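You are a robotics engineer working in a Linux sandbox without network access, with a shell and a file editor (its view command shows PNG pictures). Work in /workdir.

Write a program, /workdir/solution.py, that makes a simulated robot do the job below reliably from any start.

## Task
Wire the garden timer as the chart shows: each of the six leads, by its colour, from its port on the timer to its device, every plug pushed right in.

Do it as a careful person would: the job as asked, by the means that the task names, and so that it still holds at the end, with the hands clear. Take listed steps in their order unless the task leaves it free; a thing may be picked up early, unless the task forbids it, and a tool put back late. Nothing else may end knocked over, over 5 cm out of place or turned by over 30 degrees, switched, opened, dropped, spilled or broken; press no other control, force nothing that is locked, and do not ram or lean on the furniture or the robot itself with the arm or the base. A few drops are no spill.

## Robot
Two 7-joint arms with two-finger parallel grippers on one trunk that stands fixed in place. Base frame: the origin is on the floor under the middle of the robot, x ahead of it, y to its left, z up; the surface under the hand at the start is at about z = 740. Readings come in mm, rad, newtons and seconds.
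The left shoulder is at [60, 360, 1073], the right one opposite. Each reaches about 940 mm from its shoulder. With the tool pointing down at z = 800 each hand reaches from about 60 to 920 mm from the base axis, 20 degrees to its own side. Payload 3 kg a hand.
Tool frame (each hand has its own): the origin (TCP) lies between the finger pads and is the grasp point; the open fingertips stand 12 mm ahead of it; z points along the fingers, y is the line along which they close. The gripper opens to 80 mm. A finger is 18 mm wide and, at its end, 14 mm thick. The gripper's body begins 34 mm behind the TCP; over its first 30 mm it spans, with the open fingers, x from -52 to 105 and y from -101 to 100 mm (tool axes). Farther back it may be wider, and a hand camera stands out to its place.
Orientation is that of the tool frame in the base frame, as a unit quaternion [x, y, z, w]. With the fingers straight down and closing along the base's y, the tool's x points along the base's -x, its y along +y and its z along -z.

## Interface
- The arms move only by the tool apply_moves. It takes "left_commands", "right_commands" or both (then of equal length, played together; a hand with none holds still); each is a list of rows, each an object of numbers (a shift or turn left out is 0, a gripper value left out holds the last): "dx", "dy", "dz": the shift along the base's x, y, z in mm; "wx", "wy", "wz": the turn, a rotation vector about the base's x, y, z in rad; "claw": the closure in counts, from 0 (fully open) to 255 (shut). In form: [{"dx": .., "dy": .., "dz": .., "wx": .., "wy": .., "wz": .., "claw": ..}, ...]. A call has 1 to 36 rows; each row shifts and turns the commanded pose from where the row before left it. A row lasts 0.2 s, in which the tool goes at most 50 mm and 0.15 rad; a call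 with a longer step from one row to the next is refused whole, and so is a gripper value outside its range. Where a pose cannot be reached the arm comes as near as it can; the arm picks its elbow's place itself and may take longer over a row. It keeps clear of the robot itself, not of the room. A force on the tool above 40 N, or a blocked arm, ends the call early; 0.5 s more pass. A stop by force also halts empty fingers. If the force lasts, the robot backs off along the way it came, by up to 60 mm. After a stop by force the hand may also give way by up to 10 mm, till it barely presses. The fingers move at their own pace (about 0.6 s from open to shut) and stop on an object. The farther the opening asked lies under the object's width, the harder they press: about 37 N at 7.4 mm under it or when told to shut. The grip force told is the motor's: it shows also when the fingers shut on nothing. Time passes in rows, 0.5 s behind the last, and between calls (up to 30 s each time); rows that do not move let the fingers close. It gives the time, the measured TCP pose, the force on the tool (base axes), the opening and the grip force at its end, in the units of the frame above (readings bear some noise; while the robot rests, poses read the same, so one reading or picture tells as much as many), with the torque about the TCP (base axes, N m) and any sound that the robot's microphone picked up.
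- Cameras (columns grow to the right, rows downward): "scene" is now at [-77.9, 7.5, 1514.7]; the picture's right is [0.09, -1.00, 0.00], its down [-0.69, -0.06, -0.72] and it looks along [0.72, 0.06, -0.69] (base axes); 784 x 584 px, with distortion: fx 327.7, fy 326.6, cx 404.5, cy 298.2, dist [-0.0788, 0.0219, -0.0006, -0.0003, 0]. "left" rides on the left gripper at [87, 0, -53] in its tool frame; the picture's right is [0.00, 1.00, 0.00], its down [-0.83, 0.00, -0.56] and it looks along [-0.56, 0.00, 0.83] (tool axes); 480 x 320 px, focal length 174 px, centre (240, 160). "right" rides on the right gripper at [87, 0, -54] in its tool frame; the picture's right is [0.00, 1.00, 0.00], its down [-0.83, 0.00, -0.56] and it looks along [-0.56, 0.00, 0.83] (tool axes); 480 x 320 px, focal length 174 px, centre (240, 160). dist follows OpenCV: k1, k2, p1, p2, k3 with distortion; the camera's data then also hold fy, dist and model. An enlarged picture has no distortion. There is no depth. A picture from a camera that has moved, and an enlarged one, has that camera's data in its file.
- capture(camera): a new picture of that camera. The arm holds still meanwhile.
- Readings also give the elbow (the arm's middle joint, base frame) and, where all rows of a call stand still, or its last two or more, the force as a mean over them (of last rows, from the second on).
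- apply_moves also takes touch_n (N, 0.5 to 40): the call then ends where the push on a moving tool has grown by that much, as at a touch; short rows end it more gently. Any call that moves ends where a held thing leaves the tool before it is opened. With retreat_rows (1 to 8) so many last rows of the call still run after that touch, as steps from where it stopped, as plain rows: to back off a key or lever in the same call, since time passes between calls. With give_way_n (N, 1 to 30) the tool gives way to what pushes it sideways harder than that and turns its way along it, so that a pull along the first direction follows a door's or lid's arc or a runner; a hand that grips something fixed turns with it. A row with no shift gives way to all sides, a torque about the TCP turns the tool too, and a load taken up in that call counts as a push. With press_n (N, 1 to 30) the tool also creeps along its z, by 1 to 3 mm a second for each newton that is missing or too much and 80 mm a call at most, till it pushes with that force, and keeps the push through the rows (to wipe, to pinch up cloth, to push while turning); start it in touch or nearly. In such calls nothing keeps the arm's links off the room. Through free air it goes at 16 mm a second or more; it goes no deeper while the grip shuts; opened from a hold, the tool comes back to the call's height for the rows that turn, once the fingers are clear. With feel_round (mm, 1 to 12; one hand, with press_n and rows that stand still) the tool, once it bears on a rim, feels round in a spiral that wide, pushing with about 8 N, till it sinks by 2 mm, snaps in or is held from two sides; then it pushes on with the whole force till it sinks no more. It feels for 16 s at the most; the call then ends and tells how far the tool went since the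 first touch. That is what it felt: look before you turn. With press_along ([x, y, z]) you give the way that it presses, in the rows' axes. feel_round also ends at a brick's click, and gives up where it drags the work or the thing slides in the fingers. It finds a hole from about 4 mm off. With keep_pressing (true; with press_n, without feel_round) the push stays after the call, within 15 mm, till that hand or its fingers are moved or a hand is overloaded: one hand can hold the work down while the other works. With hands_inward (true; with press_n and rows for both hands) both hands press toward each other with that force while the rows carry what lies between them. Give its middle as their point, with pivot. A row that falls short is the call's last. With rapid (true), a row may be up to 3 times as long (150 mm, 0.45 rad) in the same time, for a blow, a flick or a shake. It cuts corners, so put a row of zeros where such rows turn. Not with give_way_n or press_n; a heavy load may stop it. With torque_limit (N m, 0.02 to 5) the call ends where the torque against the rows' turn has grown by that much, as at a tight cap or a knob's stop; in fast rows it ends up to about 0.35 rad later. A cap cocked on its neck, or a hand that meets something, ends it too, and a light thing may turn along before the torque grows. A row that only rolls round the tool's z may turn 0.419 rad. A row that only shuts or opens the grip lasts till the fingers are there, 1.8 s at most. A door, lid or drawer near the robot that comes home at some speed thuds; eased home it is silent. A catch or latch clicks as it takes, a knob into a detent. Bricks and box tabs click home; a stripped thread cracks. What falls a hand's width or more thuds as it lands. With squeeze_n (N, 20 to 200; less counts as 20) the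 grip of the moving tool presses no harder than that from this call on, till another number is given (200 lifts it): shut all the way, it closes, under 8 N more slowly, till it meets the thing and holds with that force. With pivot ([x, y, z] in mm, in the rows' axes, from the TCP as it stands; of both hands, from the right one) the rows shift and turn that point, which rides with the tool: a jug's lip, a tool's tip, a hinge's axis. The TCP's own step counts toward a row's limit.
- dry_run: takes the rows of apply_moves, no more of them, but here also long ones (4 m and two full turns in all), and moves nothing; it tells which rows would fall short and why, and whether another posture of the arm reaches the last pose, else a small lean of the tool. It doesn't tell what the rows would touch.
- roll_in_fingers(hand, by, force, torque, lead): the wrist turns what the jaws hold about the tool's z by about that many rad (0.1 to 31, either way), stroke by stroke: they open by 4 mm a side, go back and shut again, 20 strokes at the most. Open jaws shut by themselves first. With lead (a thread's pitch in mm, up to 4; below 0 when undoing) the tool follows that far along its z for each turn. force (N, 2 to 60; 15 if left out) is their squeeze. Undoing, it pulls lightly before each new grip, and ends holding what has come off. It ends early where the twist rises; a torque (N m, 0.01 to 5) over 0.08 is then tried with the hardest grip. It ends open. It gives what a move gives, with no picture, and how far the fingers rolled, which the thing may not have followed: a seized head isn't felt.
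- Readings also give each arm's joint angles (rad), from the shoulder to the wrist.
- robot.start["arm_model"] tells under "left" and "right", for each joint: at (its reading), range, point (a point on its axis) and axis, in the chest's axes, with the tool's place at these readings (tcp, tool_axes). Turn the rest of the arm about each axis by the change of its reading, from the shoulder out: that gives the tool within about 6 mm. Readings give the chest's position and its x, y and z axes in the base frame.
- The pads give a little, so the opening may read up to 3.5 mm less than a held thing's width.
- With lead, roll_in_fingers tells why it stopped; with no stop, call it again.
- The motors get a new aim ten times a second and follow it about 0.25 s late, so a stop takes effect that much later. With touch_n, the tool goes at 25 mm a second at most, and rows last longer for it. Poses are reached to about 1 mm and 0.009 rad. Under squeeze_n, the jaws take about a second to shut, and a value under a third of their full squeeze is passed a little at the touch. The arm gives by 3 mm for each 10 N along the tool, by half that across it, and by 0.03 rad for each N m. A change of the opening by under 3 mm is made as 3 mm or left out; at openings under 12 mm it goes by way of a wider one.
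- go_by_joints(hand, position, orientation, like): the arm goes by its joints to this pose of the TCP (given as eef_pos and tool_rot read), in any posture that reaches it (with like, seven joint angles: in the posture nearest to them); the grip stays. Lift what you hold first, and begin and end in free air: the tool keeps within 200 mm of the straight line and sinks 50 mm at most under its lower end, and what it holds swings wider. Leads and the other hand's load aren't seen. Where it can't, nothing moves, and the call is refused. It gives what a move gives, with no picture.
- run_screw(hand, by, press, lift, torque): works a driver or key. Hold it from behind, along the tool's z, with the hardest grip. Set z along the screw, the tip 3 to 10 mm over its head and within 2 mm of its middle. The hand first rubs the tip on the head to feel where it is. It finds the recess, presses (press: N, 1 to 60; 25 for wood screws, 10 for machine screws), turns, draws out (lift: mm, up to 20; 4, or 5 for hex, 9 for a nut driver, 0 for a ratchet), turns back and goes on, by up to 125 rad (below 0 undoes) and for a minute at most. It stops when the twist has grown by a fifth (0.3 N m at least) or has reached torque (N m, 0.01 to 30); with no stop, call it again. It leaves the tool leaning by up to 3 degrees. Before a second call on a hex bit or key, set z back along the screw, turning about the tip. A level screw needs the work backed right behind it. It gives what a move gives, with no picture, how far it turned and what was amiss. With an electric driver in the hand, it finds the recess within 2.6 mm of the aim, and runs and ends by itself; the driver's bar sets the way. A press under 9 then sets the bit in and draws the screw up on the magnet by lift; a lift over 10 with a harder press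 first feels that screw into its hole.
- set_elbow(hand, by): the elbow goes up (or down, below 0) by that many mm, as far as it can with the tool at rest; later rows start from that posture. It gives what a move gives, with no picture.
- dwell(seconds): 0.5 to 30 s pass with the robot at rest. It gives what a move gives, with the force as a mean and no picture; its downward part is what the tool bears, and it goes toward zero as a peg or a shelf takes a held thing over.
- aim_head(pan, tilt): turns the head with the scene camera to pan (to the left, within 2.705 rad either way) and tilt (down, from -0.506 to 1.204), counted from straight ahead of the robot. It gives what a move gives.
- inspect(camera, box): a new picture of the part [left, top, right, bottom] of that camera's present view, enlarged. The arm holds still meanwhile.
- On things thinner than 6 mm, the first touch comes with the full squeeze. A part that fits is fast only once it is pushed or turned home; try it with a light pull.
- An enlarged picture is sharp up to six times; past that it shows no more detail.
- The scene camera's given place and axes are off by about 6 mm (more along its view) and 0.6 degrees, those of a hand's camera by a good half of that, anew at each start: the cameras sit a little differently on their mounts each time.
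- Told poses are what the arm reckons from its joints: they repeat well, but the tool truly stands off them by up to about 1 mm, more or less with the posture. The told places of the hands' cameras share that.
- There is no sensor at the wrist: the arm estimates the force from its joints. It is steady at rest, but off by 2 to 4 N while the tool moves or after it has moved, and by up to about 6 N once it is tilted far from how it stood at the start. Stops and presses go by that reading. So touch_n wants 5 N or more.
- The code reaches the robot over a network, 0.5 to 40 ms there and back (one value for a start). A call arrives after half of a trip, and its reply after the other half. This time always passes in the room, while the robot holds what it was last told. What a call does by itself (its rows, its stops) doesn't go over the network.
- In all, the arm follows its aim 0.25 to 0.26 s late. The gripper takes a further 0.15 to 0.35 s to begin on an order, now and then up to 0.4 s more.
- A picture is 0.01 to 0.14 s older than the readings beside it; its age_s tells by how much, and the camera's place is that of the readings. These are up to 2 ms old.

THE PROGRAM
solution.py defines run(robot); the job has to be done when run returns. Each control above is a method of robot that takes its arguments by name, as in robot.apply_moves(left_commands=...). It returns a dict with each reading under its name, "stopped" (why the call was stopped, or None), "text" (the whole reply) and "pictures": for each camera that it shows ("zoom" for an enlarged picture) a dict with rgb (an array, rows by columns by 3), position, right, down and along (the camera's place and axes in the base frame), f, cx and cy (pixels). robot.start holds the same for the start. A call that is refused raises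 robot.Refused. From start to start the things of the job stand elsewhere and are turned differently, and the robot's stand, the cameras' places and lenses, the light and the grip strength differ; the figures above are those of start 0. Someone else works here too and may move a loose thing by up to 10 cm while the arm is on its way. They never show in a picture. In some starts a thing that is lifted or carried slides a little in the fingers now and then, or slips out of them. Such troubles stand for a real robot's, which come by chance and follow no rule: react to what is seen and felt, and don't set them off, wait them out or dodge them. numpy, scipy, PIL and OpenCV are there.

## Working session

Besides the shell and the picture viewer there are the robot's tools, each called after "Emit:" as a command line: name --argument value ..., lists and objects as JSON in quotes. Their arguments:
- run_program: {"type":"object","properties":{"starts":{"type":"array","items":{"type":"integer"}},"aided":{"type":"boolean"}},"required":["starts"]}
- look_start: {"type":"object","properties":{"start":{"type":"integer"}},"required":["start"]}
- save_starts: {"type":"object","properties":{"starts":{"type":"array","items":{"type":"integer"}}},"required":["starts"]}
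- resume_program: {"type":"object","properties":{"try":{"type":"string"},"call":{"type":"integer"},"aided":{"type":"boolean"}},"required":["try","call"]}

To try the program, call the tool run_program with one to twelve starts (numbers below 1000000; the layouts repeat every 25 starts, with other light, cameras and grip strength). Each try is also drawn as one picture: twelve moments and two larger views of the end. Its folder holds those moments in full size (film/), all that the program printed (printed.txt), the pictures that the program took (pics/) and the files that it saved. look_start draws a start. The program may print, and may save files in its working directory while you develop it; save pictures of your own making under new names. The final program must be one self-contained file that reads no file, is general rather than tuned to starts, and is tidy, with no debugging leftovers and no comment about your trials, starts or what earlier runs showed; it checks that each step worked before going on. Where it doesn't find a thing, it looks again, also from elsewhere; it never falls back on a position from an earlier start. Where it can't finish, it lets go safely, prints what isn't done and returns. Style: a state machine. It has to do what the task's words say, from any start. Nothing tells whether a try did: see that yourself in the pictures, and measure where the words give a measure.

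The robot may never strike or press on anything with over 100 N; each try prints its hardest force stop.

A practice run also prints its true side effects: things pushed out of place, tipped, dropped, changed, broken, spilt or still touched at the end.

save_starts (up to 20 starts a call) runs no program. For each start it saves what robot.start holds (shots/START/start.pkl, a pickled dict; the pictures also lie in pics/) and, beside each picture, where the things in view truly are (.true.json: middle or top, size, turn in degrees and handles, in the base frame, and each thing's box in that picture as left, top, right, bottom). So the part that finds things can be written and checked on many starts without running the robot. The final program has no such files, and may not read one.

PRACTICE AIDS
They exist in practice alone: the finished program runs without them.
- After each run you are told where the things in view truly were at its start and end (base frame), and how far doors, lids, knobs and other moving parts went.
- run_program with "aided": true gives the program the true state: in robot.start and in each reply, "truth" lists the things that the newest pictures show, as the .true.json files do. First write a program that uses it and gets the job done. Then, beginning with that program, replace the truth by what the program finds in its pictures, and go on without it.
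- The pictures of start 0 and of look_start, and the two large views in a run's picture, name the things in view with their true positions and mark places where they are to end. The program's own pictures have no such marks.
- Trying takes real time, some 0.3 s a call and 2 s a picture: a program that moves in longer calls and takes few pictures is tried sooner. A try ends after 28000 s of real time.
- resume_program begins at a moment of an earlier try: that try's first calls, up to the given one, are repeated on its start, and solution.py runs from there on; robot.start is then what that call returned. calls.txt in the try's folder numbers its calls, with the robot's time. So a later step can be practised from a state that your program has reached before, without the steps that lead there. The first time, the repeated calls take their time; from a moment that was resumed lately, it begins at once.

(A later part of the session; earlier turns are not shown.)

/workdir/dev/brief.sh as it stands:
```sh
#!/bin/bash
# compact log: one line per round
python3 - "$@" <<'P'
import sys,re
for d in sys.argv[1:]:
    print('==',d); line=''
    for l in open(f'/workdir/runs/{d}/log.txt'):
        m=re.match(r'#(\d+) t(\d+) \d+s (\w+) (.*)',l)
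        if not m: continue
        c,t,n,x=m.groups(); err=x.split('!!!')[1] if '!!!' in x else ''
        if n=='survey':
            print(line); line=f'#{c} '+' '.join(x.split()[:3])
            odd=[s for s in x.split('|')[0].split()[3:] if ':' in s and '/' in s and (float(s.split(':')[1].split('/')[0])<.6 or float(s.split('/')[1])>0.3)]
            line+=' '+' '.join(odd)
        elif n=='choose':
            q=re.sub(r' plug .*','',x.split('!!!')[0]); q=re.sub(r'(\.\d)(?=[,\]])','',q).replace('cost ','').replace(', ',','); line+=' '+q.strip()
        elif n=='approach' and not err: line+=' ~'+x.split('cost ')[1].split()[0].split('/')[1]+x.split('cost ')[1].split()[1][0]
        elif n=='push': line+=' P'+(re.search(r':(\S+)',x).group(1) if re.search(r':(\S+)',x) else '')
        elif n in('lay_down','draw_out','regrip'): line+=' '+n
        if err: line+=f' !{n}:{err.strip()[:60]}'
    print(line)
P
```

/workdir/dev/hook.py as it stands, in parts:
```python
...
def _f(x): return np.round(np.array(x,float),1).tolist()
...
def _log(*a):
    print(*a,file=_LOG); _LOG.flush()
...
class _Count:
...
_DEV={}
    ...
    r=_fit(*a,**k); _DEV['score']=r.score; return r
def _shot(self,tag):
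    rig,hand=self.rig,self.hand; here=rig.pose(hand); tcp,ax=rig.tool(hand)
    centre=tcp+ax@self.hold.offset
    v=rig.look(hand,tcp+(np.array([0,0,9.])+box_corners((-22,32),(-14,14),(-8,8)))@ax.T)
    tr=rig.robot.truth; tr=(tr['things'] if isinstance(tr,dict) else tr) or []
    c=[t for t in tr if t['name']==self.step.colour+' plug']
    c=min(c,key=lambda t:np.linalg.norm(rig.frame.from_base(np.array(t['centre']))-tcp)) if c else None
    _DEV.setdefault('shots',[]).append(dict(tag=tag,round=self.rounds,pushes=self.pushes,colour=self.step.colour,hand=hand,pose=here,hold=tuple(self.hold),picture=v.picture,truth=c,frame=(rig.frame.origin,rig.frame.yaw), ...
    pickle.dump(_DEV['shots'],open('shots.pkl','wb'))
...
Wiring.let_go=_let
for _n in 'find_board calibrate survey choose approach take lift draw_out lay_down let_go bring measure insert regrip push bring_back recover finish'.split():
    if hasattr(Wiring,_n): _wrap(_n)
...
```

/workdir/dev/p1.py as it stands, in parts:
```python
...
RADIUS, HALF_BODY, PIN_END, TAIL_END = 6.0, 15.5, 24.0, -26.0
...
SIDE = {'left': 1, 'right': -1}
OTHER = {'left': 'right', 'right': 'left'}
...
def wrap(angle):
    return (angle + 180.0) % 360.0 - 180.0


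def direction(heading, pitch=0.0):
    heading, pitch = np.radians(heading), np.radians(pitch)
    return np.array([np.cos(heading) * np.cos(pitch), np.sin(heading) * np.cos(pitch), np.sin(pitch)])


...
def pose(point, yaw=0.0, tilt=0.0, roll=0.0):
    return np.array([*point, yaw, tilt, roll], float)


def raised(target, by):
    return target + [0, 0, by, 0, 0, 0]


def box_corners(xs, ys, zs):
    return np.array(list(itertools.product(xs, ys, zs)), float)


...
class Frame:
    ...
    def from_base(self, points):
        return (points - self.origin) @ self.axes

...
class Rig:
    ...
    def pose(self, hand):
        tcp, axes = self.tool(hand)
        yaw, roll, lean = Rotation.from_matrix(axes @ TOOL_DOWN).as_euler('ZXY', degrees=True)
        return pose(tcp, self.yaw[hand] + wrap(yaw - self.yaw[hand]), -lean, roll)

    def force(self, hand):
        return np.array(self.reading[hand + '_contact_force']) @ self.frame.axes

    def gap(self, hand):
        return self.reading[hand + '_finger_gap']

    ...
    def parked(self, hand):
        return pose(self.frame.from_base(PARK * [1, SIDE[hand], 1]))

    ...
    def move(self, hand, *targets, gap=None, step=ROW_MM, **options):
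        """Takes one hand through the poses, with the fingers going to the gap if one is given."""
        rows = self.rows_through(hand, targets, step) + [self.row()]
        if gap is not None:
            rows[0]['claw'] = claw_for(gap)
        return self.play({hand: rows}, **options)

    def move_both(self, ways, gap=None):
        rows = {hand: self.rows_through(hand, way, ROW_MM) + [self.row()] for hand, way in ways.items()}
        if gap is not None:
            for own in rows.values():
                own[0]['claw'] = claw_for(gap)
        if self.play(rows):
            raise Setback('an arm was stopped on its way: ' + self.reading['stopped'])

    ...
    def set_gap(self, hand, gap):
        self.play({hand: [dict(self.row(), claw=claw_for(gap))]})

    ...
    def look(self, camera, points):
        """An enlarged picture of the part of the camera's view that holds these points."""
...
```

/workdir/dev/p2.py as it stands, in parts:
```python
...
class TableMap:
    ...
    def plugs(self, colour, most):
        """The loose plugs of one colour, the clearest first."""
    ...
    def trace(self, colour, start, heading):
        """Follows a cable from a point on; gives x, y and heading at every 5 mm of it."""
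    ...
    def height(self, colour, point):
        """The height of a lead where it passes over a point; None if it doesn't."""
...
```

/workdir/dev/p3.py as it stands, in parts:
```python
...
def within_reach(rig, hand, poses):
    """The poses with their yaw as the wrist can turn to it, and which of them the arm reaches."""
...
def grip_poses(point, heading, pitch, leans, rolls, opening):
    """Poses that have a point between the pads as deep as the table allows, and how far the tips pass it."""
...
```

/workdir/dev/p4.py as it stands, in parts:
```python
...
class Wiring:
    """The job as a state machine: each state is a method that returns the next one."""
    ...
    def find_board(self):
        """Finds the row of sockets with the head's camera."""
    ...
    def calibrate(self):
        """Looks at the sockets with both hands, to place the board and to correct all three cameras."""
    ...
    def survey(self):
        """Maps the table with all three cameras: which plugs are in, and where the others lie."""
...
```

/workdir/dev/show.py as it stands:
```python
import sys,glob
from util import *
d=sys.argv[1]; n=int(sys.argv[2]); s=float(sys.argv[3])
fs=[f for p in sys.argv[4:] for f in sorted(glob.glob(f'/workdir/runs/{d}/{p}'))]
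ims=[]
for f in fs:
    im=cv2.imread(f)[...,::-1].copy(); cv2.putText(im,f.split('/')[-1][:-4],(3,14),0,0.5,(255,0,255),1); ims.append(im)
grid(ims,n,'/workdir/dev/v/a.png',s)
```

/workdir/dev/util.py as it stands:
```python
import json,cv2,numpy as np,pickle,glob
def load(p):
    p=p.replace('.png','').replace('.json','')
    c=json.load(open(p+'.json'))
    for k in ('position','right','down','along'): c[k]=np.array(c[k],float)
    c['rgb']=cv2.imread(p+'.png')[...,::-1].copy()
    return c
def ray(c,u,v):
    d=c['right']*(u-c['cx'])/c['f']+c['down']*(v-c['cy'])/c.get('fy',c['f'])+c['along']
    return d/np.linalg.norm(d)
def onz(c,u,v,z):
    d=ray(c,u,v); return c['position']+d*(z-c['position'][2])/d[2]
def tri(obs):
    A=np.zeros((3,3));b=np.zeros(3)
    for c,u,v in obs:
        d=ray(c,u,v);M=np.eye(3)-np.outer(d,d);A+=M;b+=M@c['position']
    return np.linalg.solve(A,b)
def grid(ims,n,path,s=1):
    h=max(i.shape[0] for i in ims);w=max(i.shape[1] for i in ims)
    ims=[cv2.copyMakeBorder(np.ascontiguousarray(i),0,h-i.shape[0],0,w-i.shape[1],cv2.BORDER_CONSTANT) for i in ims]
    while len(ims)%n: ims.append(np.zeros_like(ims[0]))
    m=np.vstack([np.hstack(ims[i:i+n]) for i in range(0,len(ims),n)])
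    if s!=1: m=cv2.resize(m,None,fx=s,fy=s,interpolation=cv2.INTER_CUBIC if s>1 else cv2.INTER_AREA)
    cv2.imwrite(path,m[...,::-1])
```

View /workdir/dev/v/a.png

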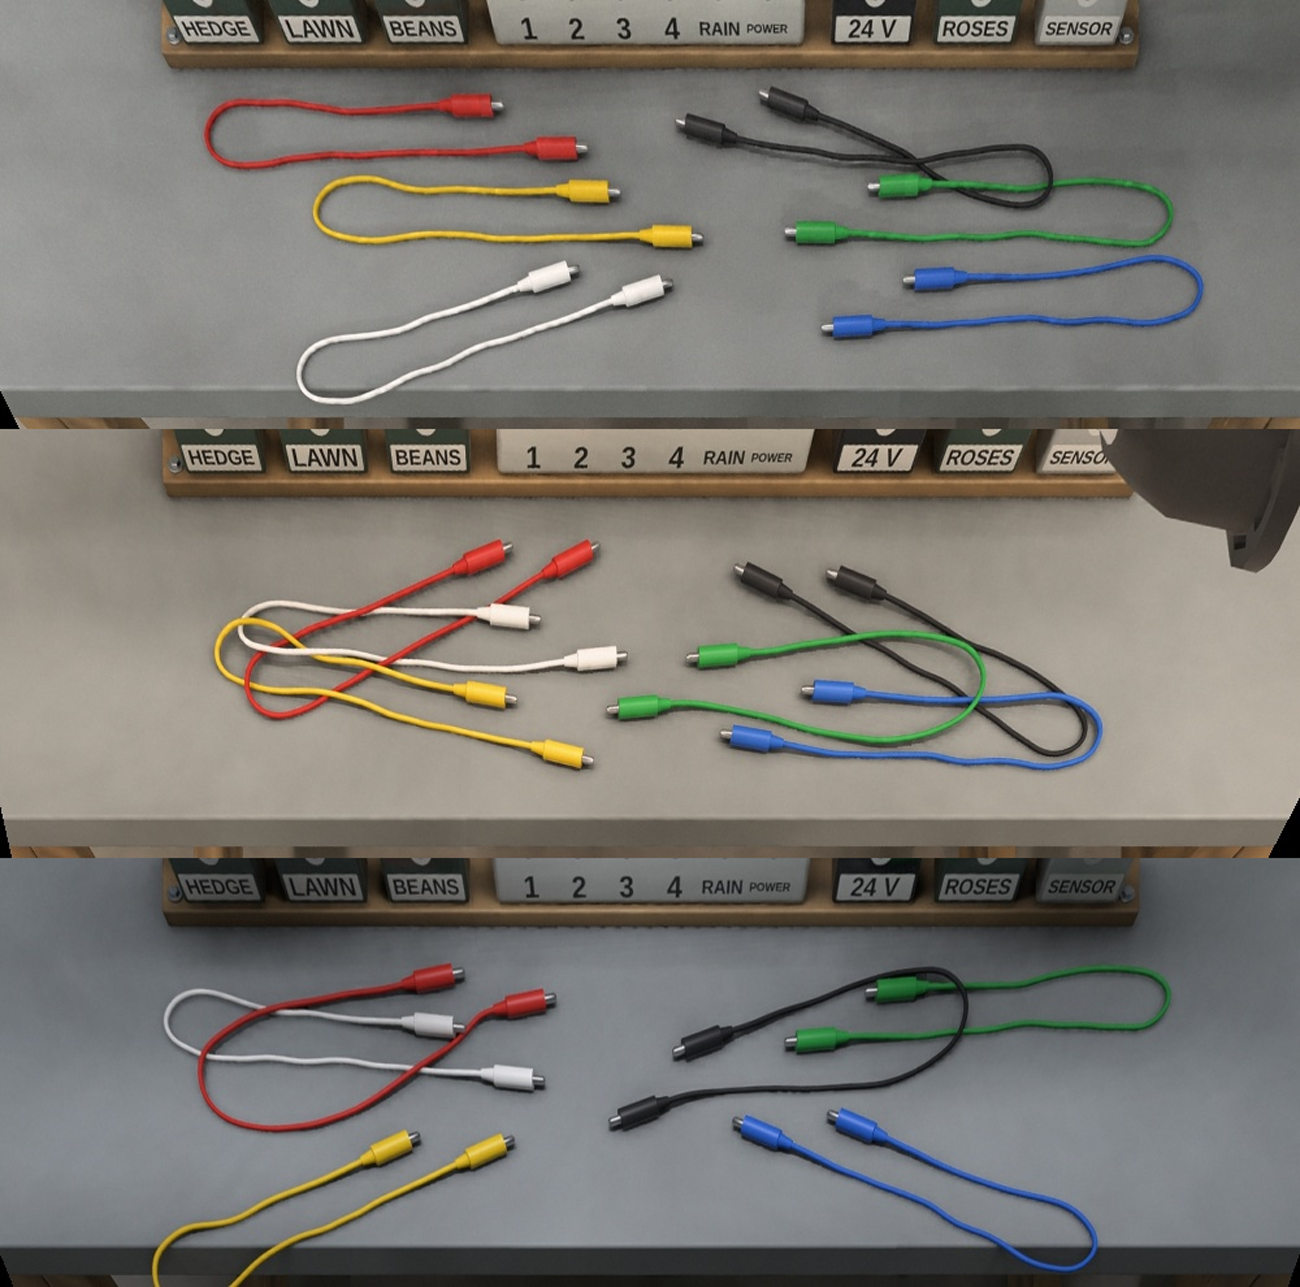

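```bash
cd /workdir/dev && ls ../shots/4 ../shots/4/pics; python - <<'E'
from util import *
import pickle
ims=[]
for s in (2,4,5,6,7,8,9,10,11):
    im=cv2.imread(f'../shots/{s}/pics/000_scene.png')[...,::-1]
    c=im[245:400,215:615].copy()
    c=cv2.resize(c,None,fx=1.7,fy=1.7,interpolation=cv2.INTER_CUBIC)
    cv2.putText(c,str(s),(3,20),0,0.7,(255,0,255),2); ims.append(c)
grid(ims,2,'v/a.png',1)
E
./brief.sh 012_start0 012_start1 012_start3
```

```text
../shots/4:
pics
start.pkl

../shots/4/pics:
000_left.json
000_left.png
000_left.true.json
000_right.json
000_right.png
000_right.true.json
000_scene.json
000_scene.png
000_scene.true.json
== 012_start0

#33 R1 in 0  red->ZONE 3 left 8.2/5.8 RELAY [-41,141,18,-89,-0,18] ~4.8R lay_down
#58 R2 in 0  red->ZONE 3 left 6.4/4.4 RELAY [-33,38,19,-40,16,15] ~4.4R lay_down
#83 R3 in 0  red->ZONE 3 left 2.8/0.8 direct [-60,18,13,-3,15,0] ~1.0d P1.00/-0.2
#121 R4 in 1  red->ROSES right 8.4/7.5 direct [-90,4,13,-4,12,0] ~7.1d P0.36/-3.0
#161 R5 in 1 red-247:-0.00/-3.0 red->ROSES right 4.7/4.7 RELAY [-29,-251,20,-44,15,18] ~4.9R lay_down
#189 R6 in 1  red->ROSES right 1.4/0.8 direct [-108,-73,14,-9,16,0] ~5.3d P0.98/0.2
#230 R7 in 2  black->24 V right 10.4/4.7 RELAY [-41,-108,19,66,8,-18] ~4.7R !lift:the fingers stand 0.0 mm apart on the black lead
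#255 R8 in 2  black->24 V right 10.4/4.5 RELAY [-61,-45,18,73,8,-15] ~4.5R lay_down
#282 R9 in 2  black->24 V right 6.5/0.8 direct [-70,-113,13,-1,10,0] ~0.8d P0.23/4.8
#324 R10 in 3  white->RAIN left 11.2/1.8 direct [-171,82,14,-72,16,0] ~0.7d P0.84/-2.0
#368 R11 in 4  white->SENSOR right 8.8/0.8 direct [-176,-40,14,46,16,0] ~0.8d P0.00/-3.0
#412 R12 in 5  yellow->HEDGE left 14.7/1.3 direct [-104,55,16,-91,17,7] ~1.3d P0.99/0.2
#454 R13 in 6  yellow->ZONE 2 left 11.3/0.7 direct [-142,79,14,-69,16,0] ~0.7d P0.98/-1.5
#497 R14 in 7  black->POWER right 18.6/4.1 CABLE [-86,-163,51,30,8,0] !approach:the fingers have no room at the black lead
#519 R15 in 7  black->POWER right 25.2/12.8 CABLE [-108,-257,33,77,8,0] !approach:the fingers have no room at the black lead
#541 R16 in 7  black->POWER right 22.5/4.0 CABLE [-88,-164,48,36,8,0] !approach:the fingers have no room at the black lead
#563 R17 in 7  black->POWER right 26.6/4.1 CABLE [-74,-160,56,0,8,0] !approach:the fingers have no room at the black lead
#585 R18 in 7  black->POWER right 26.5/4.0 CABLE [-91,-167,43,36,8,0] !approach:the fingers have no room at the black lead
#607 R19 in 7  black->POWER right 26.7/12.2 CABLE [-111,-279,53,84,8,0] !approach:the fingers have no room at the black lead
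#629 R20 in 7  black->POWER right 27.1/8.6 CABLE [-106,-250,27,72,8,0] !approach:the fingers have no room at the black lead
#651 R21 in 7  blue->ZONE 4 right 30.5/1.9 CABLE [-168,-261,13,93,8,0] ~2.3C draw_out lay_down
#680 R22 in 7 
== 012_start1

#33 R1 in 0  red->ZONE 3 left 6.8/4.4 RELAY [-60,133,19,-68,16,15] ~4.4R lay_down
#58 R2 in 0  red->ZONE 3 right 4.3/2.1 direct [-59,60,17,-63,0,15] ~4.4R lay_down
#83 R3 in 0  red->ZONE 3 right 3.0/1.0 direct [-52,10,14,-14,16,0] ~0.8d P0.99/-1.8
#122 R4 in 1  red->ROSES right 1.6/0.8 direct [-99,4,14,-29,15,0] ~0.8d P0.97/0.2
#162 R5 in 2  black->POWER right 14.8/9.2 RELAY [-76,-89,18,64,18,-12] ~6.6R !lift:the fingers stand 0.0 mm apart on the black lead
#187 R6 in 2  yellow->ZONE 2 right 17.4/0.7 direct [-249,-5,14,192,17,0] ~0.7d P0.97/-0.5
#227 R7 in 3  green->ZONE 1 right 18.0/1.5 direct [-134,-61,14,90,16,0] ~4.4d P0.97/-1.0
#267 R8 in 4  black->POWER right 17.8/3.8 CABLE [-131,-193,13,59,8,0] ~3.6C draw_out
#294 R9 in 4  black->24 V right 16.4/2.3 CABLE [-111,-252,13,71,8,0] ~2.5C draw_out lay_down
#322 R10 in 4  black->POWER right 10.5/4.7 direct [-110,-162,13,59,9,0] ~4.3d P0.69/-1.0
#363 R11 in 5  black->24 V right 5.4/1.5 direct [-123,-291,14,-8,16,0] ~0.7d P0.11/1.5
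#405 R12 in 6  blue->ZONE 4 right 21.0/1.1 direct [-158,-147,14,84,15,0] ~3.9d P0.98/-0.2
#448 R13 in 7  white->RAIN left 15.8/6.8 RELAY [-167,-52,14,-120,17,0] !approach:the fingers have no room at the white lead
#470 R14 in 7  white->RAIN left 19.5/6.5 RELAY [-167,-52,14,-120,17,0] !approach:the fingers have no room at the white lead
#492 R15 in 7  blue->BEANS right 20.3/2.0 direct [-217,-74,14,58,16,0] ~3.0d P0.99/-0.2
#535 R16 in 8  green->LAWN right 18.1/3.2 RELAY [-221,-18,14,105,15,0] ~3.2R lay_down
#564 R17 in 8  green->LAWN left 16.9/2.2 direct [-158,50,14,37,16,0] ~0.8d P0.99/0.5
#607 R18 in 9  white->SENSOR right 15.2/0.8 direct [-172,73,17,135,11,0] ~0.8d P0.76/8.8 P0.84/-3.0
#667 R19 in 10  yellow->HEDGE left 15.4/3.9 direct [-155,19,13,-179,5,0] ~3.4d P0.39/-3.0 P0.29/6.2 P0.00/4.5 lay_down
#745 R20 in 10  yellow->HEDGE left 13.3/2.8 direct [-68,327,16,18,13,-7] !approach:the yellow plug isn't seen where it was
#768 R21 in 10  yellow->HEDGE left 17.3/2.8 direct [-68,327,16,18,13,-7] !approach:the yellow plug isn't seen where it was
#791 R22 in 10 
== 012_start3

#33 R1 in 0  red->ZONE 3 left 4.9/2.4 direct [-52,169,17,-78,-0,15] ~4.5R lay_down
#58 R2 in 0  red->ZONE 3 left 4.5/2.2 direct [-69,97,16,-68,0,12] ~2.5d P1.00/-2.0
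#97 R3 in 1  red->ROSES right 8.7/7.7 direct [-124,53,14,-66,-0,-7] ~6.3d P1.00/-0.8
#139 R4 in 2  black->24 V right 10.2/4.2 RELAY [-98,-44,17,110,9,-12] ~4.2R lay_down
#166 R5 in 2  black->24 V right 6.6/0.8 direct [-97,-71,14,54,17,0] ~0.8d P0.05/1.5
#206 R6 in 3  black->POWER right 6.1/2.4 direct [-141,-37,14,98,18,0] ~1.4d P0.23/-1.8
#247 R7 in 4  white->RAIN left 11.8/2.1 direct [-88,170,18,-96,9,15] ~1.7d P0.88/1.5
#290 R8 in 5  white->SENSOR right 9.2/0.8 direct [-140,88,14,-44,15,0] ~0.8d P0.70/2.5
#333 R9 in 6  yellow->ZONE 2 left 13.4/0.7 direct [-186,131,14,-65,15,0] ~0.7d P0.99/-0.2
#375 R10 in 7  yellow->HEDGE left 11.6/0.7 direct [-174,196,14,33,15,0] ~0.7d P0.98/-0.8
#416 R11 in 8  green->ZONE 1 right 31.4/5.9 CABLE [-42,-389,13,70,8,0] ~5.8C draw_out
#444 R12 in 8  green->ZONE 1 right 30.3/4.7 CABLE [-99,-383,13,76,8,0] ~4.8C draw_out
#472 R13 in 8 whi-325:0.45/0.0 green->ZONE 1 right 21.8/4.6 RELAY [-74,-269,17,68,9,-12] ~7.7R lay_down
#501 R14 in 8 whi-325:0.47/-3.0 green->LAWN right 30.6/4.7 CABLE [-132,-343,13,80,8,0] ~4.8C draw_out
#529 R15 in 8 whi-325:0.49/-3.0 green->ZONE 1 right 25.0/3.5 direct [-130,-352,14,41,16,0] ~1.8d P0.98/-0.5
#574 R16 in 9 whi-325:0.48/-3.0 green->LAWN right 28.6/4.4 CABLE [-160,-273,21,-26,8,0] ~6.7C draw_out
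#603 R17 in 9 whi-325:0.52/-3.0 green->LAWN left 30.6/5.6 CABLE [-189,-53,13,-78,8,0] ~5.8C draw_out
#632 R18 in 9 whi-325:0.44/-3.0 green->LAWN left 17.0/1.8 direct [-214,-93,14,-47,16,0] ~7.3d P0.98/-0.8
#677 R19 in 10 whi-325:0.46/-3.0 blue->BEANS right 34.2/5.3 CABLE [-212,-256,13,80,8,0] ~5.4C draw_out
#706 R20 in 10 whi-325:0.45/-3.0 blue->ZONE 4 left 31.0/6.8 direct [-194,-208,14,-93,17,0] ~7.9R lay_down
#737 R21 in 10 whi-325:0.56/-2.0 blue->BEANS left 22.7/2.7 direct [-157,-8,14,20,16,0] ~1.9d P0.99/-0.2
#781 R22 in 11 whi-325:0.48/-2.0
```

View /workdir/dev/v/a.png

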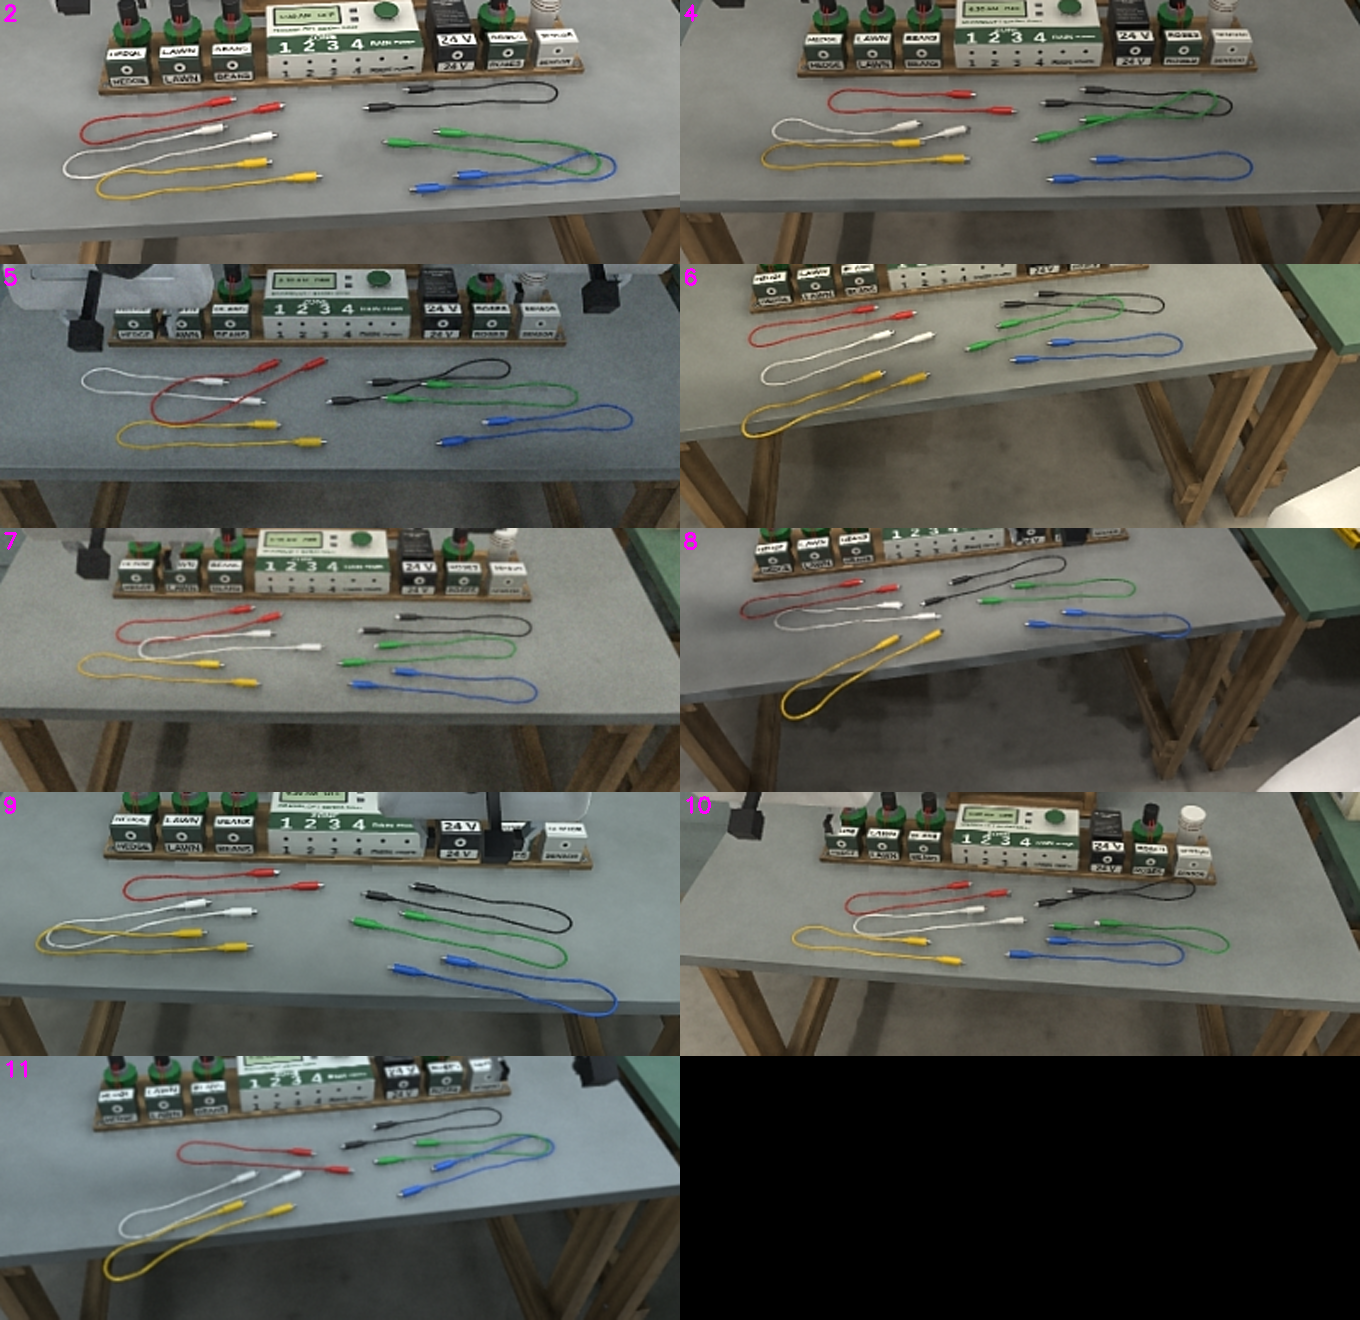

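```bash
cd /workdir/dev && python - <<'E'
from util import *
ims=[]
for r,n in (('012_start3',4),('012_start3',7),('012_start3',9),('012_start3',11),('012_start0',7),('012_start0',10),('012_start0',12),('012_start0',14),('012_start1',5),('012_start1',13)):
    im=cv2.imread(f'../runs/{r}/top{n:02d}.jpg')[...,::-1].copy(); cv2.putText(im,f'{r[-1]} R{n}',(3,20),0,0.7,(255,0,255),2); ims.append(im)
grid(ims,2,'v/a.png',0.8)
E
```

```text
(no output)
```

View /workdir/dev/v/a.png

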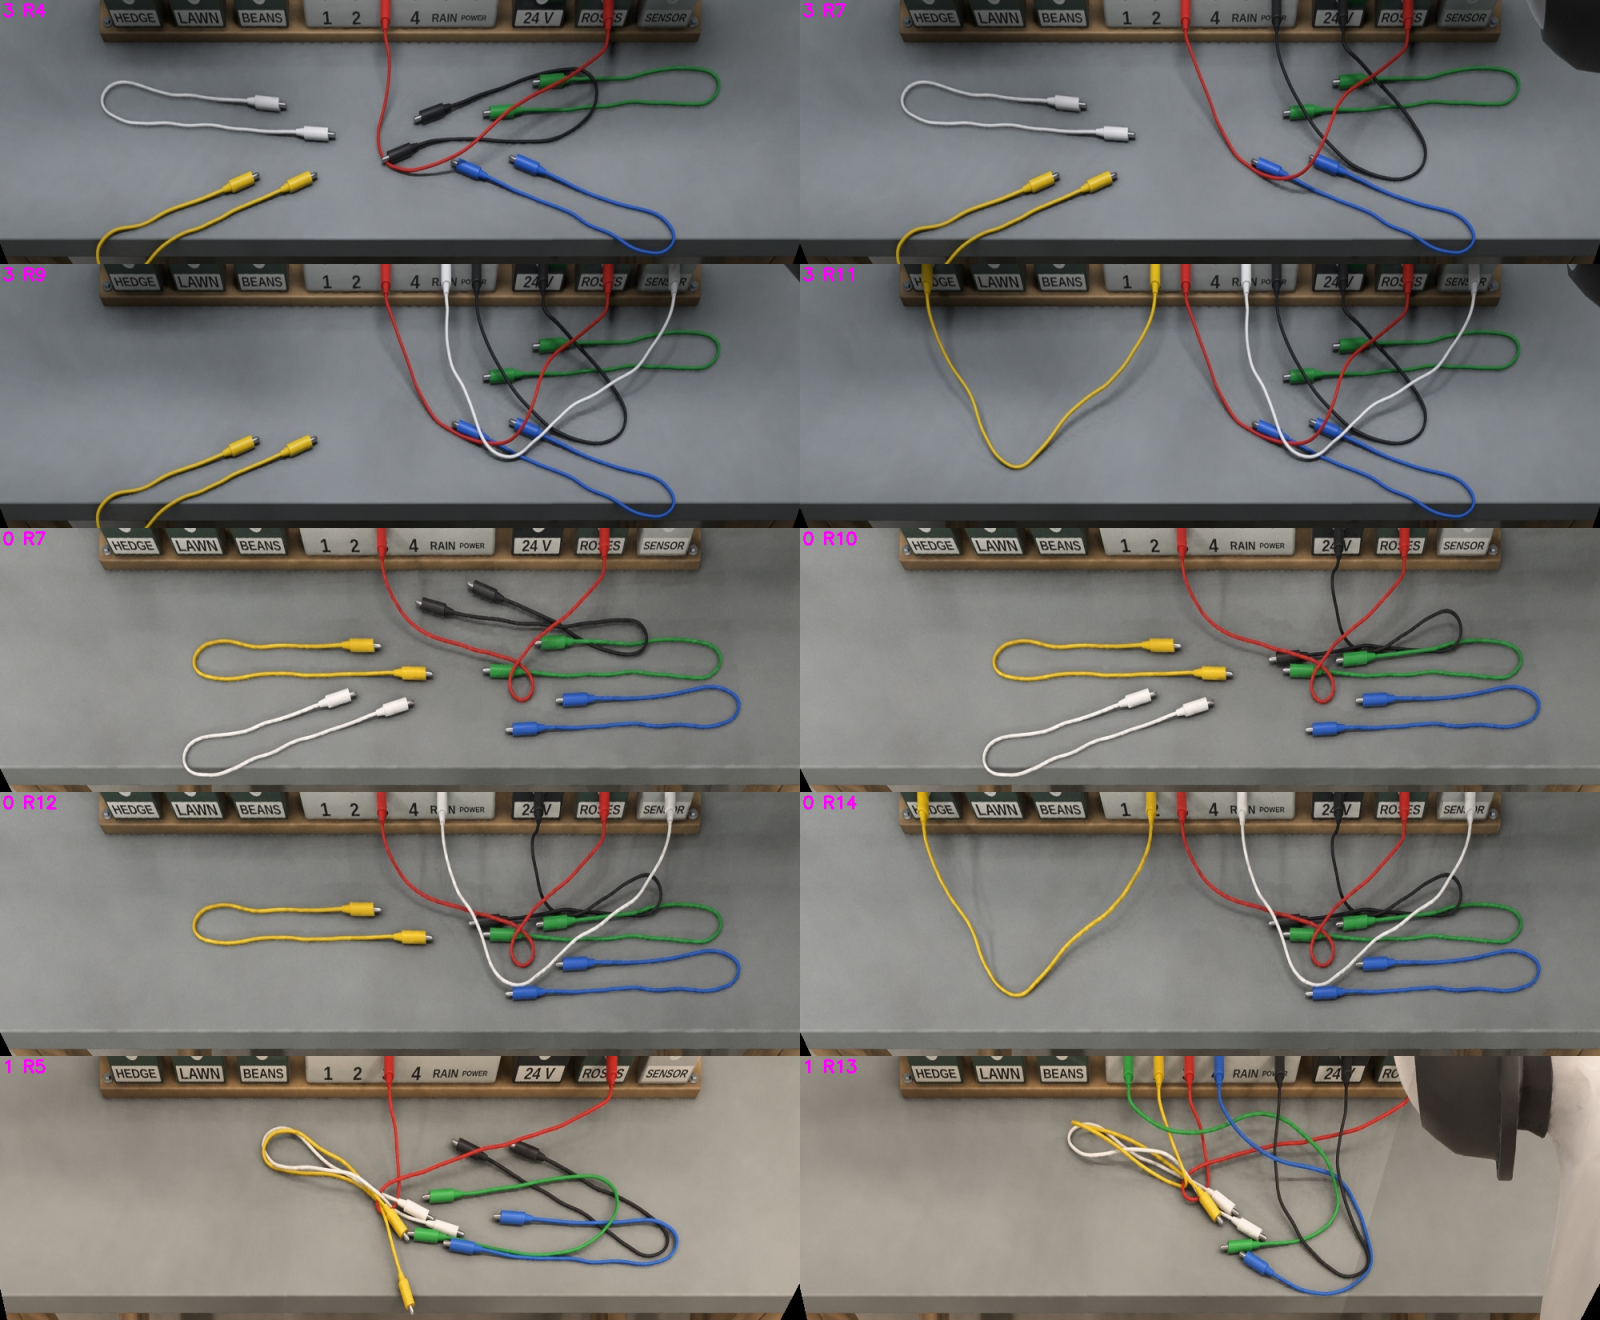

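```bash
cd /workdir/dev && cp hook.py hook_old.py && python - <<'E'
s=open('hook.py').read()
a=s.index('def _shot(self,tag):'); b=s.index("for _n in 'find_board")
s=s[:a]+s[b:]
open('hook.py','w').write(s)
E
cat > x1.py <<'E'

def _pic(rig,name,pts):
    cv2.imwrite(name+'.jpg',rig.look('scene',pts).rgb[...,::-1])
def _fetch(w,colour,slot,arc=205):
    rig=w.rig; plugs=w.loose[colour]; p=plugs[0]
    path=w.table.trace(colour,p.centre+TAIL_END*direction(p.heading),p.heading+180)
    i=min(arc//5,len(path)-1); x,y,h=path[i]
    legs=(path[max(i-14,0),:2]+path[min(i+14,len(path)-1),:2])/2-path[i,:2]; phi=np.degrees(np.arctan2(legs[1],legs[0]))
    hand='left' if y>0 else 'right'; side=SIDE[hand]
    z=w.table.height(colour,path[i]) or 2
    poses=grip_poses(np.array([x,y,max(2,z-2)]),h,0,(0,),(0,),14)[0]
    poses,ok=within_reach(rig,hand,poses)
    turn=wrap(-phi)
    ends=poses.copy(); ends[:,:3]=[-200,slot,200]; ends[:,3]+=turn
    e2,ok2=within_reach(rig,hand,ends)
    ok=ok&ok2&(np.abs(e2[:,3]-ends[:,3])<1)
    _log(colour,len(path),_f(poses),ok,phi)
    t=poses[ok.argmax()]
    rig.move_both({hand:[raised(t,100)],OTHER[hand]:[rig.parked(OTHER[hand])]},gap=16)
    rig.move(hand,raised(t,15),step=12); rig.move(hand,raised(t,-2.5),step=2.5,touch_n=6)
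    rig.set_gap(hand,0); _log('gap',rig.gap(hand))
    box=box_corners((-350,0),(side*150,side*600),(0,300))
    out=rig.frame.from_base(np.array([600,560*side,0]))[1]
    yaw=t[3]+turn
    way=[raised(rig.pose(hand),15),pose((-160,out,110),t[3]),pose((-100,(out+slot)/2,260),t[3]+turn/2),pose((-75,slot,320),yaw),
         pose((-110,slot,250),yaw),pose((-220,slot,160),yaw),pose((-330,slot,25),yaw)]
    for k,q in enumerate(way):
        st=rig.move(hand,q,step=10); _log(k,_f(rig.pose(hand)),rig.gap(hand),_f(rig.force(hand)),st)
        if k: _pic(rig,f'f_{colour}{k}',box)
    rig.set_gap(hand,30); rig.move(hand,raised(rig.pose(hand),100),step=15)
    _pic(rig,f'f_{colour}9',box)
def _elbows(w):
    rig=w.rig
    for hand,side in SIDE.items():
        r=rig.reading; _log(hand,r[hand+'_joint angles'],r[hand+'_elbow'])
        q=np.array(r[hand+'_joint angles']); q[0]+=0.5*side; q[2]-=0.6*side
        try:
            rig.reading=r=rig.robot.go_by_joints(hand=hand,position=list(map(float,r[hand+'_eef_pos'])),orientation=list(map(float,r[hand+'_tool_rot'])),like=q.tolist())
            _log(hand,r[hand+'_joint angles'],r[hand+'_elbow'],r['t'])
        except Exception as e: _log('refused',e)
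def run(robot):
    w=Wiring(_Count(robot))
    w.find_board(); w.calibrate(); w.survey()
    _elbows(w)
    for colour,slot,arc in _DEV['todo']:
        _fetch(w,colour,slot,arc); w.survey()
        for hand in SIDE: _log(hand,w.rig.reading[hand+'_joint angles'],w.rig.reading[hand+'_elbow'])
E
cd /workdir; cat dev/p1.py dev/p2.py dev/p3.py dev/p4.py dev/hook.py dev/x1.py > solution.py; echo "_DEV.update(todo=[('blue',-470,205),('white',460,225),('green',-390,200),('yellow',380,190)])" >> solution.py
```

```text
(no output)
```

Emit:
run_program --starts '[3]'

```text
start 3: the program ran to its end; ended at 189 s after 165 calls; force stops 0; side effects: none; picture: runs/013_start3/film.png
truly, at the start (base frame, mm): green lead middle [709.0, -293.0, 742.0]; green plug middle [680.0, -128.0, 746.0], turned 175.0 degrees; green plug middle [719.0, -189.0, 746.0], turned -178.0 degrees; yellow lead middle [539.0, 286.0, 740.0]; yellow plug middle [593.0, 127.0, 746.0], turned -155.0 degrees; yellow plug middle [596.0, 200.0, 746.0], turned -155.0 degrees; red lead middle [667.0, 252.0, 744.0]; red plug middle [708.0, 97.0, 746.0], turned -171.0 degrees; red plug middle [728.0, 167.0, 746.0], turned 13.0 degrees; blue lead middle [556.0, -245.0, 742.0]; blue plug middle [608.0, -86.0, 746.0], turned -23.0 degrees; blue plug middle [613.0, -159.0, 746.0], turned -21.0 degrees; white lead middle [684.0, 270.0, 742.0]; white plug middle [651.0, 106.0, 746.0], turned 171.0 degrees; white plug middle [691.0, 167.0, 746.0], turned 145.0 degrees; black lead middle [682.0, -145.0, 743.0]
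truly, at the end (base frame, mm): green lead middle [709.0, -293.0, 742.0]; green plug middle [680.0, -128.0, 746.0], turned 175.0 degrees; green plug middle [719.0, -189.0, 746.0], turned -178.0 degrees; yellow lead middle [503.0, 423.0, 708.0]; yellow plug middle [595.0, 296.0, 746.0], turned -135.0 degrees; yellow plug middle [575.0, 387.0, 747.0], turned -114.0 degrees; red lead middle [682.0, 294.0, 743.0]; red plug middle [702.0, 125.0, 746.0], turned 177.0 degrees; red plug middle [723.0, 210.0, 746.0], turned 5.0 degrees; blue lead middle [544.0, -478.0, 739.0]; blue plug middle [710.0, -468.0, 746.0], turned -87.0 degrees; blue plug middle [646.0, -501.0, 746.0], turned -98.0 degrees; white lead middle [539.0, 465.0, 738.0]; white plug middle [691.0, 425.0, 746.0], turned 68.0 degrees; white plug middle [650.0, 458.0, 746.0], turned 82.0 degrees; black lead middle [682.0, -145.0, 743.0]
```

```bash
cd /workdir/dev && cut -c1-260 ../runs/013_start3/log.txt; python show.py 013_start3 4 0.5 'f_blue*' 'f_white*'; cp v/a.png v/b.png; python show.py 013_start3 2 0.8 'top*'
```

```text
#0 t2 3s find_board  
#4 t18 16s calibrate [777.1, 0.2, 739.8] 0.15 edge -250.5 
#33 t19 6s survey R1 in 0  | gre(-58,-190,8 h95 0.84) gre(-96,-127,7 h95 0.83) yel(-182,127,7 h-66 0.97) yel(-180,200,7 h-66 0.93) red(-49,167,7 h-78 0.88) red(-68,97,7 h-78 0.86) blu(-163,-159,8 h67 0.99) blu(-168,-85,8 h67 0.93) whi(-126,107,8 h-96 0.72) whi
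left [-0.433, 0.543, 0.724, 1.564, -0.323, 1.311, 0.353] [279.0, 401.0, 1312.0]
left [-0.094, 0.452, 0.291, 1.573, -0.101, 1.279, 0.222] [269.8, 356.1, 1322.8] 23.7
right [0.686, 0.534, -0.672, 1.552, 0.342, 1.321, -0.054] [260.0, -263.0, 1312.1]
right [0.323, 0.452, -0.209, 1.555, 0.108, 1.288, 0.087] [265.1, -309.0, 1322.1] 25.1
blue 38 [[-249.8, -345.5, 12.0, 205.0, 0.0, 0.0], [-249.8, -345.5, 12.0, 25.0, 0.0, 0.0]] [False  True] 57.233182948539024
      stopped: stopped in row 8 (right hand): the force on the tool changed by as much as was asked; the commanded pose now l
gap 2.2
0 [-249.8, -345.2, 27.8, 25.0, 0.1, 0.1] 2.2 [-1.2, -0.3, -1.1] None
1 [-160.6, -560.3, 110.3, 24.9, 0.0, -0.4] 2.2 [-1.3, -0.9, -1.8] None
2 [-98.9, -514.8, 259.9, -3.6, -0.1, 0.2] 2.2 [-2.6, 0.1, -0.9] None
3 [-75.0, -469.6, 320.1, -32.1, -0.2, -0.3] 2.0 [-1.1, -0.7, -1.1] None
4 [-110.4, -470.9, 249.4, -32.4, 0.0, -0.1] 2.0 [-1.2, -0.3, -0.9] None
5 [-219.6, -470.3, 160.0, -32.4, 0.1, -0.1] 2.0 [-1.3, -0.7, -0.5] None
6 [-329.5, -470.0, 25.2, -32.4, -0.2, 0.4] 2.2 [-1.0, 0.3, 0.4] None
#65 t63 7s survey R2 in 0  | gre(-96,-128,7 h95 0.87) gre(-57,-190,7 h95 0.84) yel(-183,127,7 h-66 0.97) yel(-180,200,7 h-66 0.93) red(-49,167,7 h-79 0.90) red(-68,97,7 h-78 0.88) blu(-131,-501,7 h-10 0.99) blu(-66,-468,7 h1 0.97) whi(-126,107,8 h-97 0.73) whi
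left [-0.082, 0.447, 0.278, 1.576, -0.094, 1.274, 0.216] [269.0, 353.8, 1323.9]
right [0.274, 0.44, -0.152, 1.571, 0.086, 1.272, 0.101] [264.0, -316.0, 1324.1]
white 86 [[-101.7, 355.4, 12.0, 71.5, 0.0, 0.0], [-101.7, 355.4, 12.0, -108.5, 0.0, 0.0]] [False  True] -62.19576820186433
gap 2.2
0 [-102.0, 355.4, 25.0, -108.1, -0.0, 0.0] 2.2 [2.2, 0.7, -2.3] None
1 [-158.6, 560.5, 110.5, -108.5, 0.1, -0.4] 2.2 [-0.2, -0.1, -2.3] None
2 [-100.0, 510.9, 259.6, -78.0, 0.0, 0.2] 2.2 [1.6, 1.5, -2.0] None
3 [-75.0, 460.1, 320.1, -45.8, -0.1, -0.2] 2.2 [0.8, 1.1, -1.6] None
4 [-109.4, 460.5, 249.5, -46.3, -0.1, -0.0] 2.2 [1.1, 1.5, -2.6] None
5 [-221.0, 459.7, 159.9, -46.3, -0.1, -0.0] 2.2 [2.4, 0.8, -0.2] None
6 [-330.8, 459.5, 24.7, -46.4, 0.2, 0.2] 2.2 [1.6, 1.2, -1.4] None
#95 t105 7s survey R3 in 0  | gre(-96,-128,7 h95 0.83) gre(-58,-190,8 h95 0.82) yel(-183,127,7 h-66 0.97) yel(-180,200,7 h-66 0.93) red(-53,210,7 h-85 0.96) red(-75,125,7 h-91 0.86) blu(-131,-501,7 h-10 0.98) blu(-66,-468,7 h0 0.97) whi(-85,422,7 h-4 0.86) whi
left [-0.311, 0.494, 0.564, 1.573, -0.237, 1.292, 0.302] [274.9, 381.9, 1318.0]
right [0.284, 0.445, -0.162, 1.564, 0.091, 1.278, 0.101] [264.9, -314.1, 1323.1]
green 86 [[-83.1, -352.4, 12.0, -90.6, 0.0, 0.0], [-83.1, -352.4, 12.0, 89.4, 0.0, 0.0]] [False  True] 35.3936103946166
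      stopped: stopped in row 4 (right hand): the force on the tool changed by as much as was asked; the commanded pose now l
gap 0.0
0 [-80.9, -352.2, 42.8, 89.4, 0.0, -1.5] 0.0 [-0.5, -0.2, -0.6] None
1 [-160.5, -561.0, 110.4, 89.4, -0.0, 0.0] 0.0 [-1.0, 0.2, -0.2] None
2 [-100.0, -474.9, 260.6, 71.9, 0.1, -0.1] 0.0 [-1.2, -0.8, -1.1] None
3 [-74.9, -390.6, 319.8, 53.6, -0.1, 0.1] 0.0 [-1.2, -1.2, -0.5] None
4 [-110.6, -390.1, 250.3, 54.3, -0.1, 0.1] 0.0 [-1.2, -0.6, -0.2] None
5 [-220.0, -389.2, 160.2, 53.8, -0.1, -0.1] 0.0 [-1.5, 0.3, -0.4] None
6 [-329.2, -391.0, 25.7, 53.8, -0.1, -0.1] 0.0 [-0.9, 0.2, 0.5] None
#125 t146 7s survey R4 in 0  | gre(-96,-128,7 h96 0.85) gre(-58,-190,8 h94 0.83) yel(-183,127,7 h-66 0.97) yel(-180,200,7 h-66 0.93) red(-52,211,6 h-85 0.96) red(-75,126,7 h-91 0.86) blu(-130,-501,7 h-9 0.98) blu(-66,-468,7 h0 0.97) whi(-126,459,7 h-5 0.87) wh
left [-0.281, 0.489, 0.529, 1.569, -0.222, 1.292, 0.295] [275.1, 378.9, 1318.2]
right [0.059, 0.436, 0.108, 1.574, -0.024, 1.265, 0.168] [267.0, -339.0, 1324.9]
yellow 50 [[-233.9, 324.5, 12.0, 78.0, 0.0, 0.0], [-233.9, 324.5, 12.0, -102.0, 0.0, 0.0]] [False  True] -153.90707269196312
      stopped: stopped in row 7 (left hand): the force on the tool changed by as much as was asked; the commanded pose now li
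gap 2.0
0 [-234.0, 324.3, 29.8, -101.9, 0.2, 0.0] 2.0 [1.4, 2.7, -2.4] None
1 [-159.9, 559.6, 110.8, -101.9, -0.2, -0.1] 1.9 [1.6, 1.2, -2.1] None
2 [-99.3, 469.1, 260.9, -25.2, -0.2, 0.2] 1.9 [0.5, 0.8, -0.5] None
3 [-75.1, 380.3, 320.4, 51.8, -0.0, 0.0] 1.4 [1.5, 1.1, -1.9] None
4 [-111.0, 379.4, 250.5, 52.3, -0.0, 0.0] 1.4 [0.1, -0.0, -2.1] None
5 [-220.0, 380.4, 160.4, 51.7, -0.0, 0.0] 1.4 [0.7, 1.2, -1.7] None
      stopped: stopped in row 14 (left hand): the held thing left the tool; the commanded pose is now the measured one
6 [-301.6, 380.2, 61.3, 51.7, -0.0, 0.0] 0.0 [1.6, 0.1, -1.3] stopped in row 14 (left hand): the held thing left the tool; the commanded pose is now the measured one
#155 t189 7s survey R5 in 0  | gre(-58,-190,8 h95 0.83) gre(-96,-127,7 h95 0.82) yel(-181,296,8 h-46 0.99) yel(-202,387,8 h-25 0.97) red(-53,211,7 h-86 0.96) red(-75,126,7 h-91 0.91) blu(-131,-501,7 h-9 0.99) blu(-66,-468,7 h0 0.97) whi(-126,460,7 h-8 0.86) wh
left [-0.284, 0.492, 0.534, 1.566, -0.222, 1.295, 0.297] [274.9, 379.2, 1317.9]
right [0.058, 0.442, 0.112, 1.567, -0.026, 1.276, 0.166] [268.0, -338.9, 1323.8]
```

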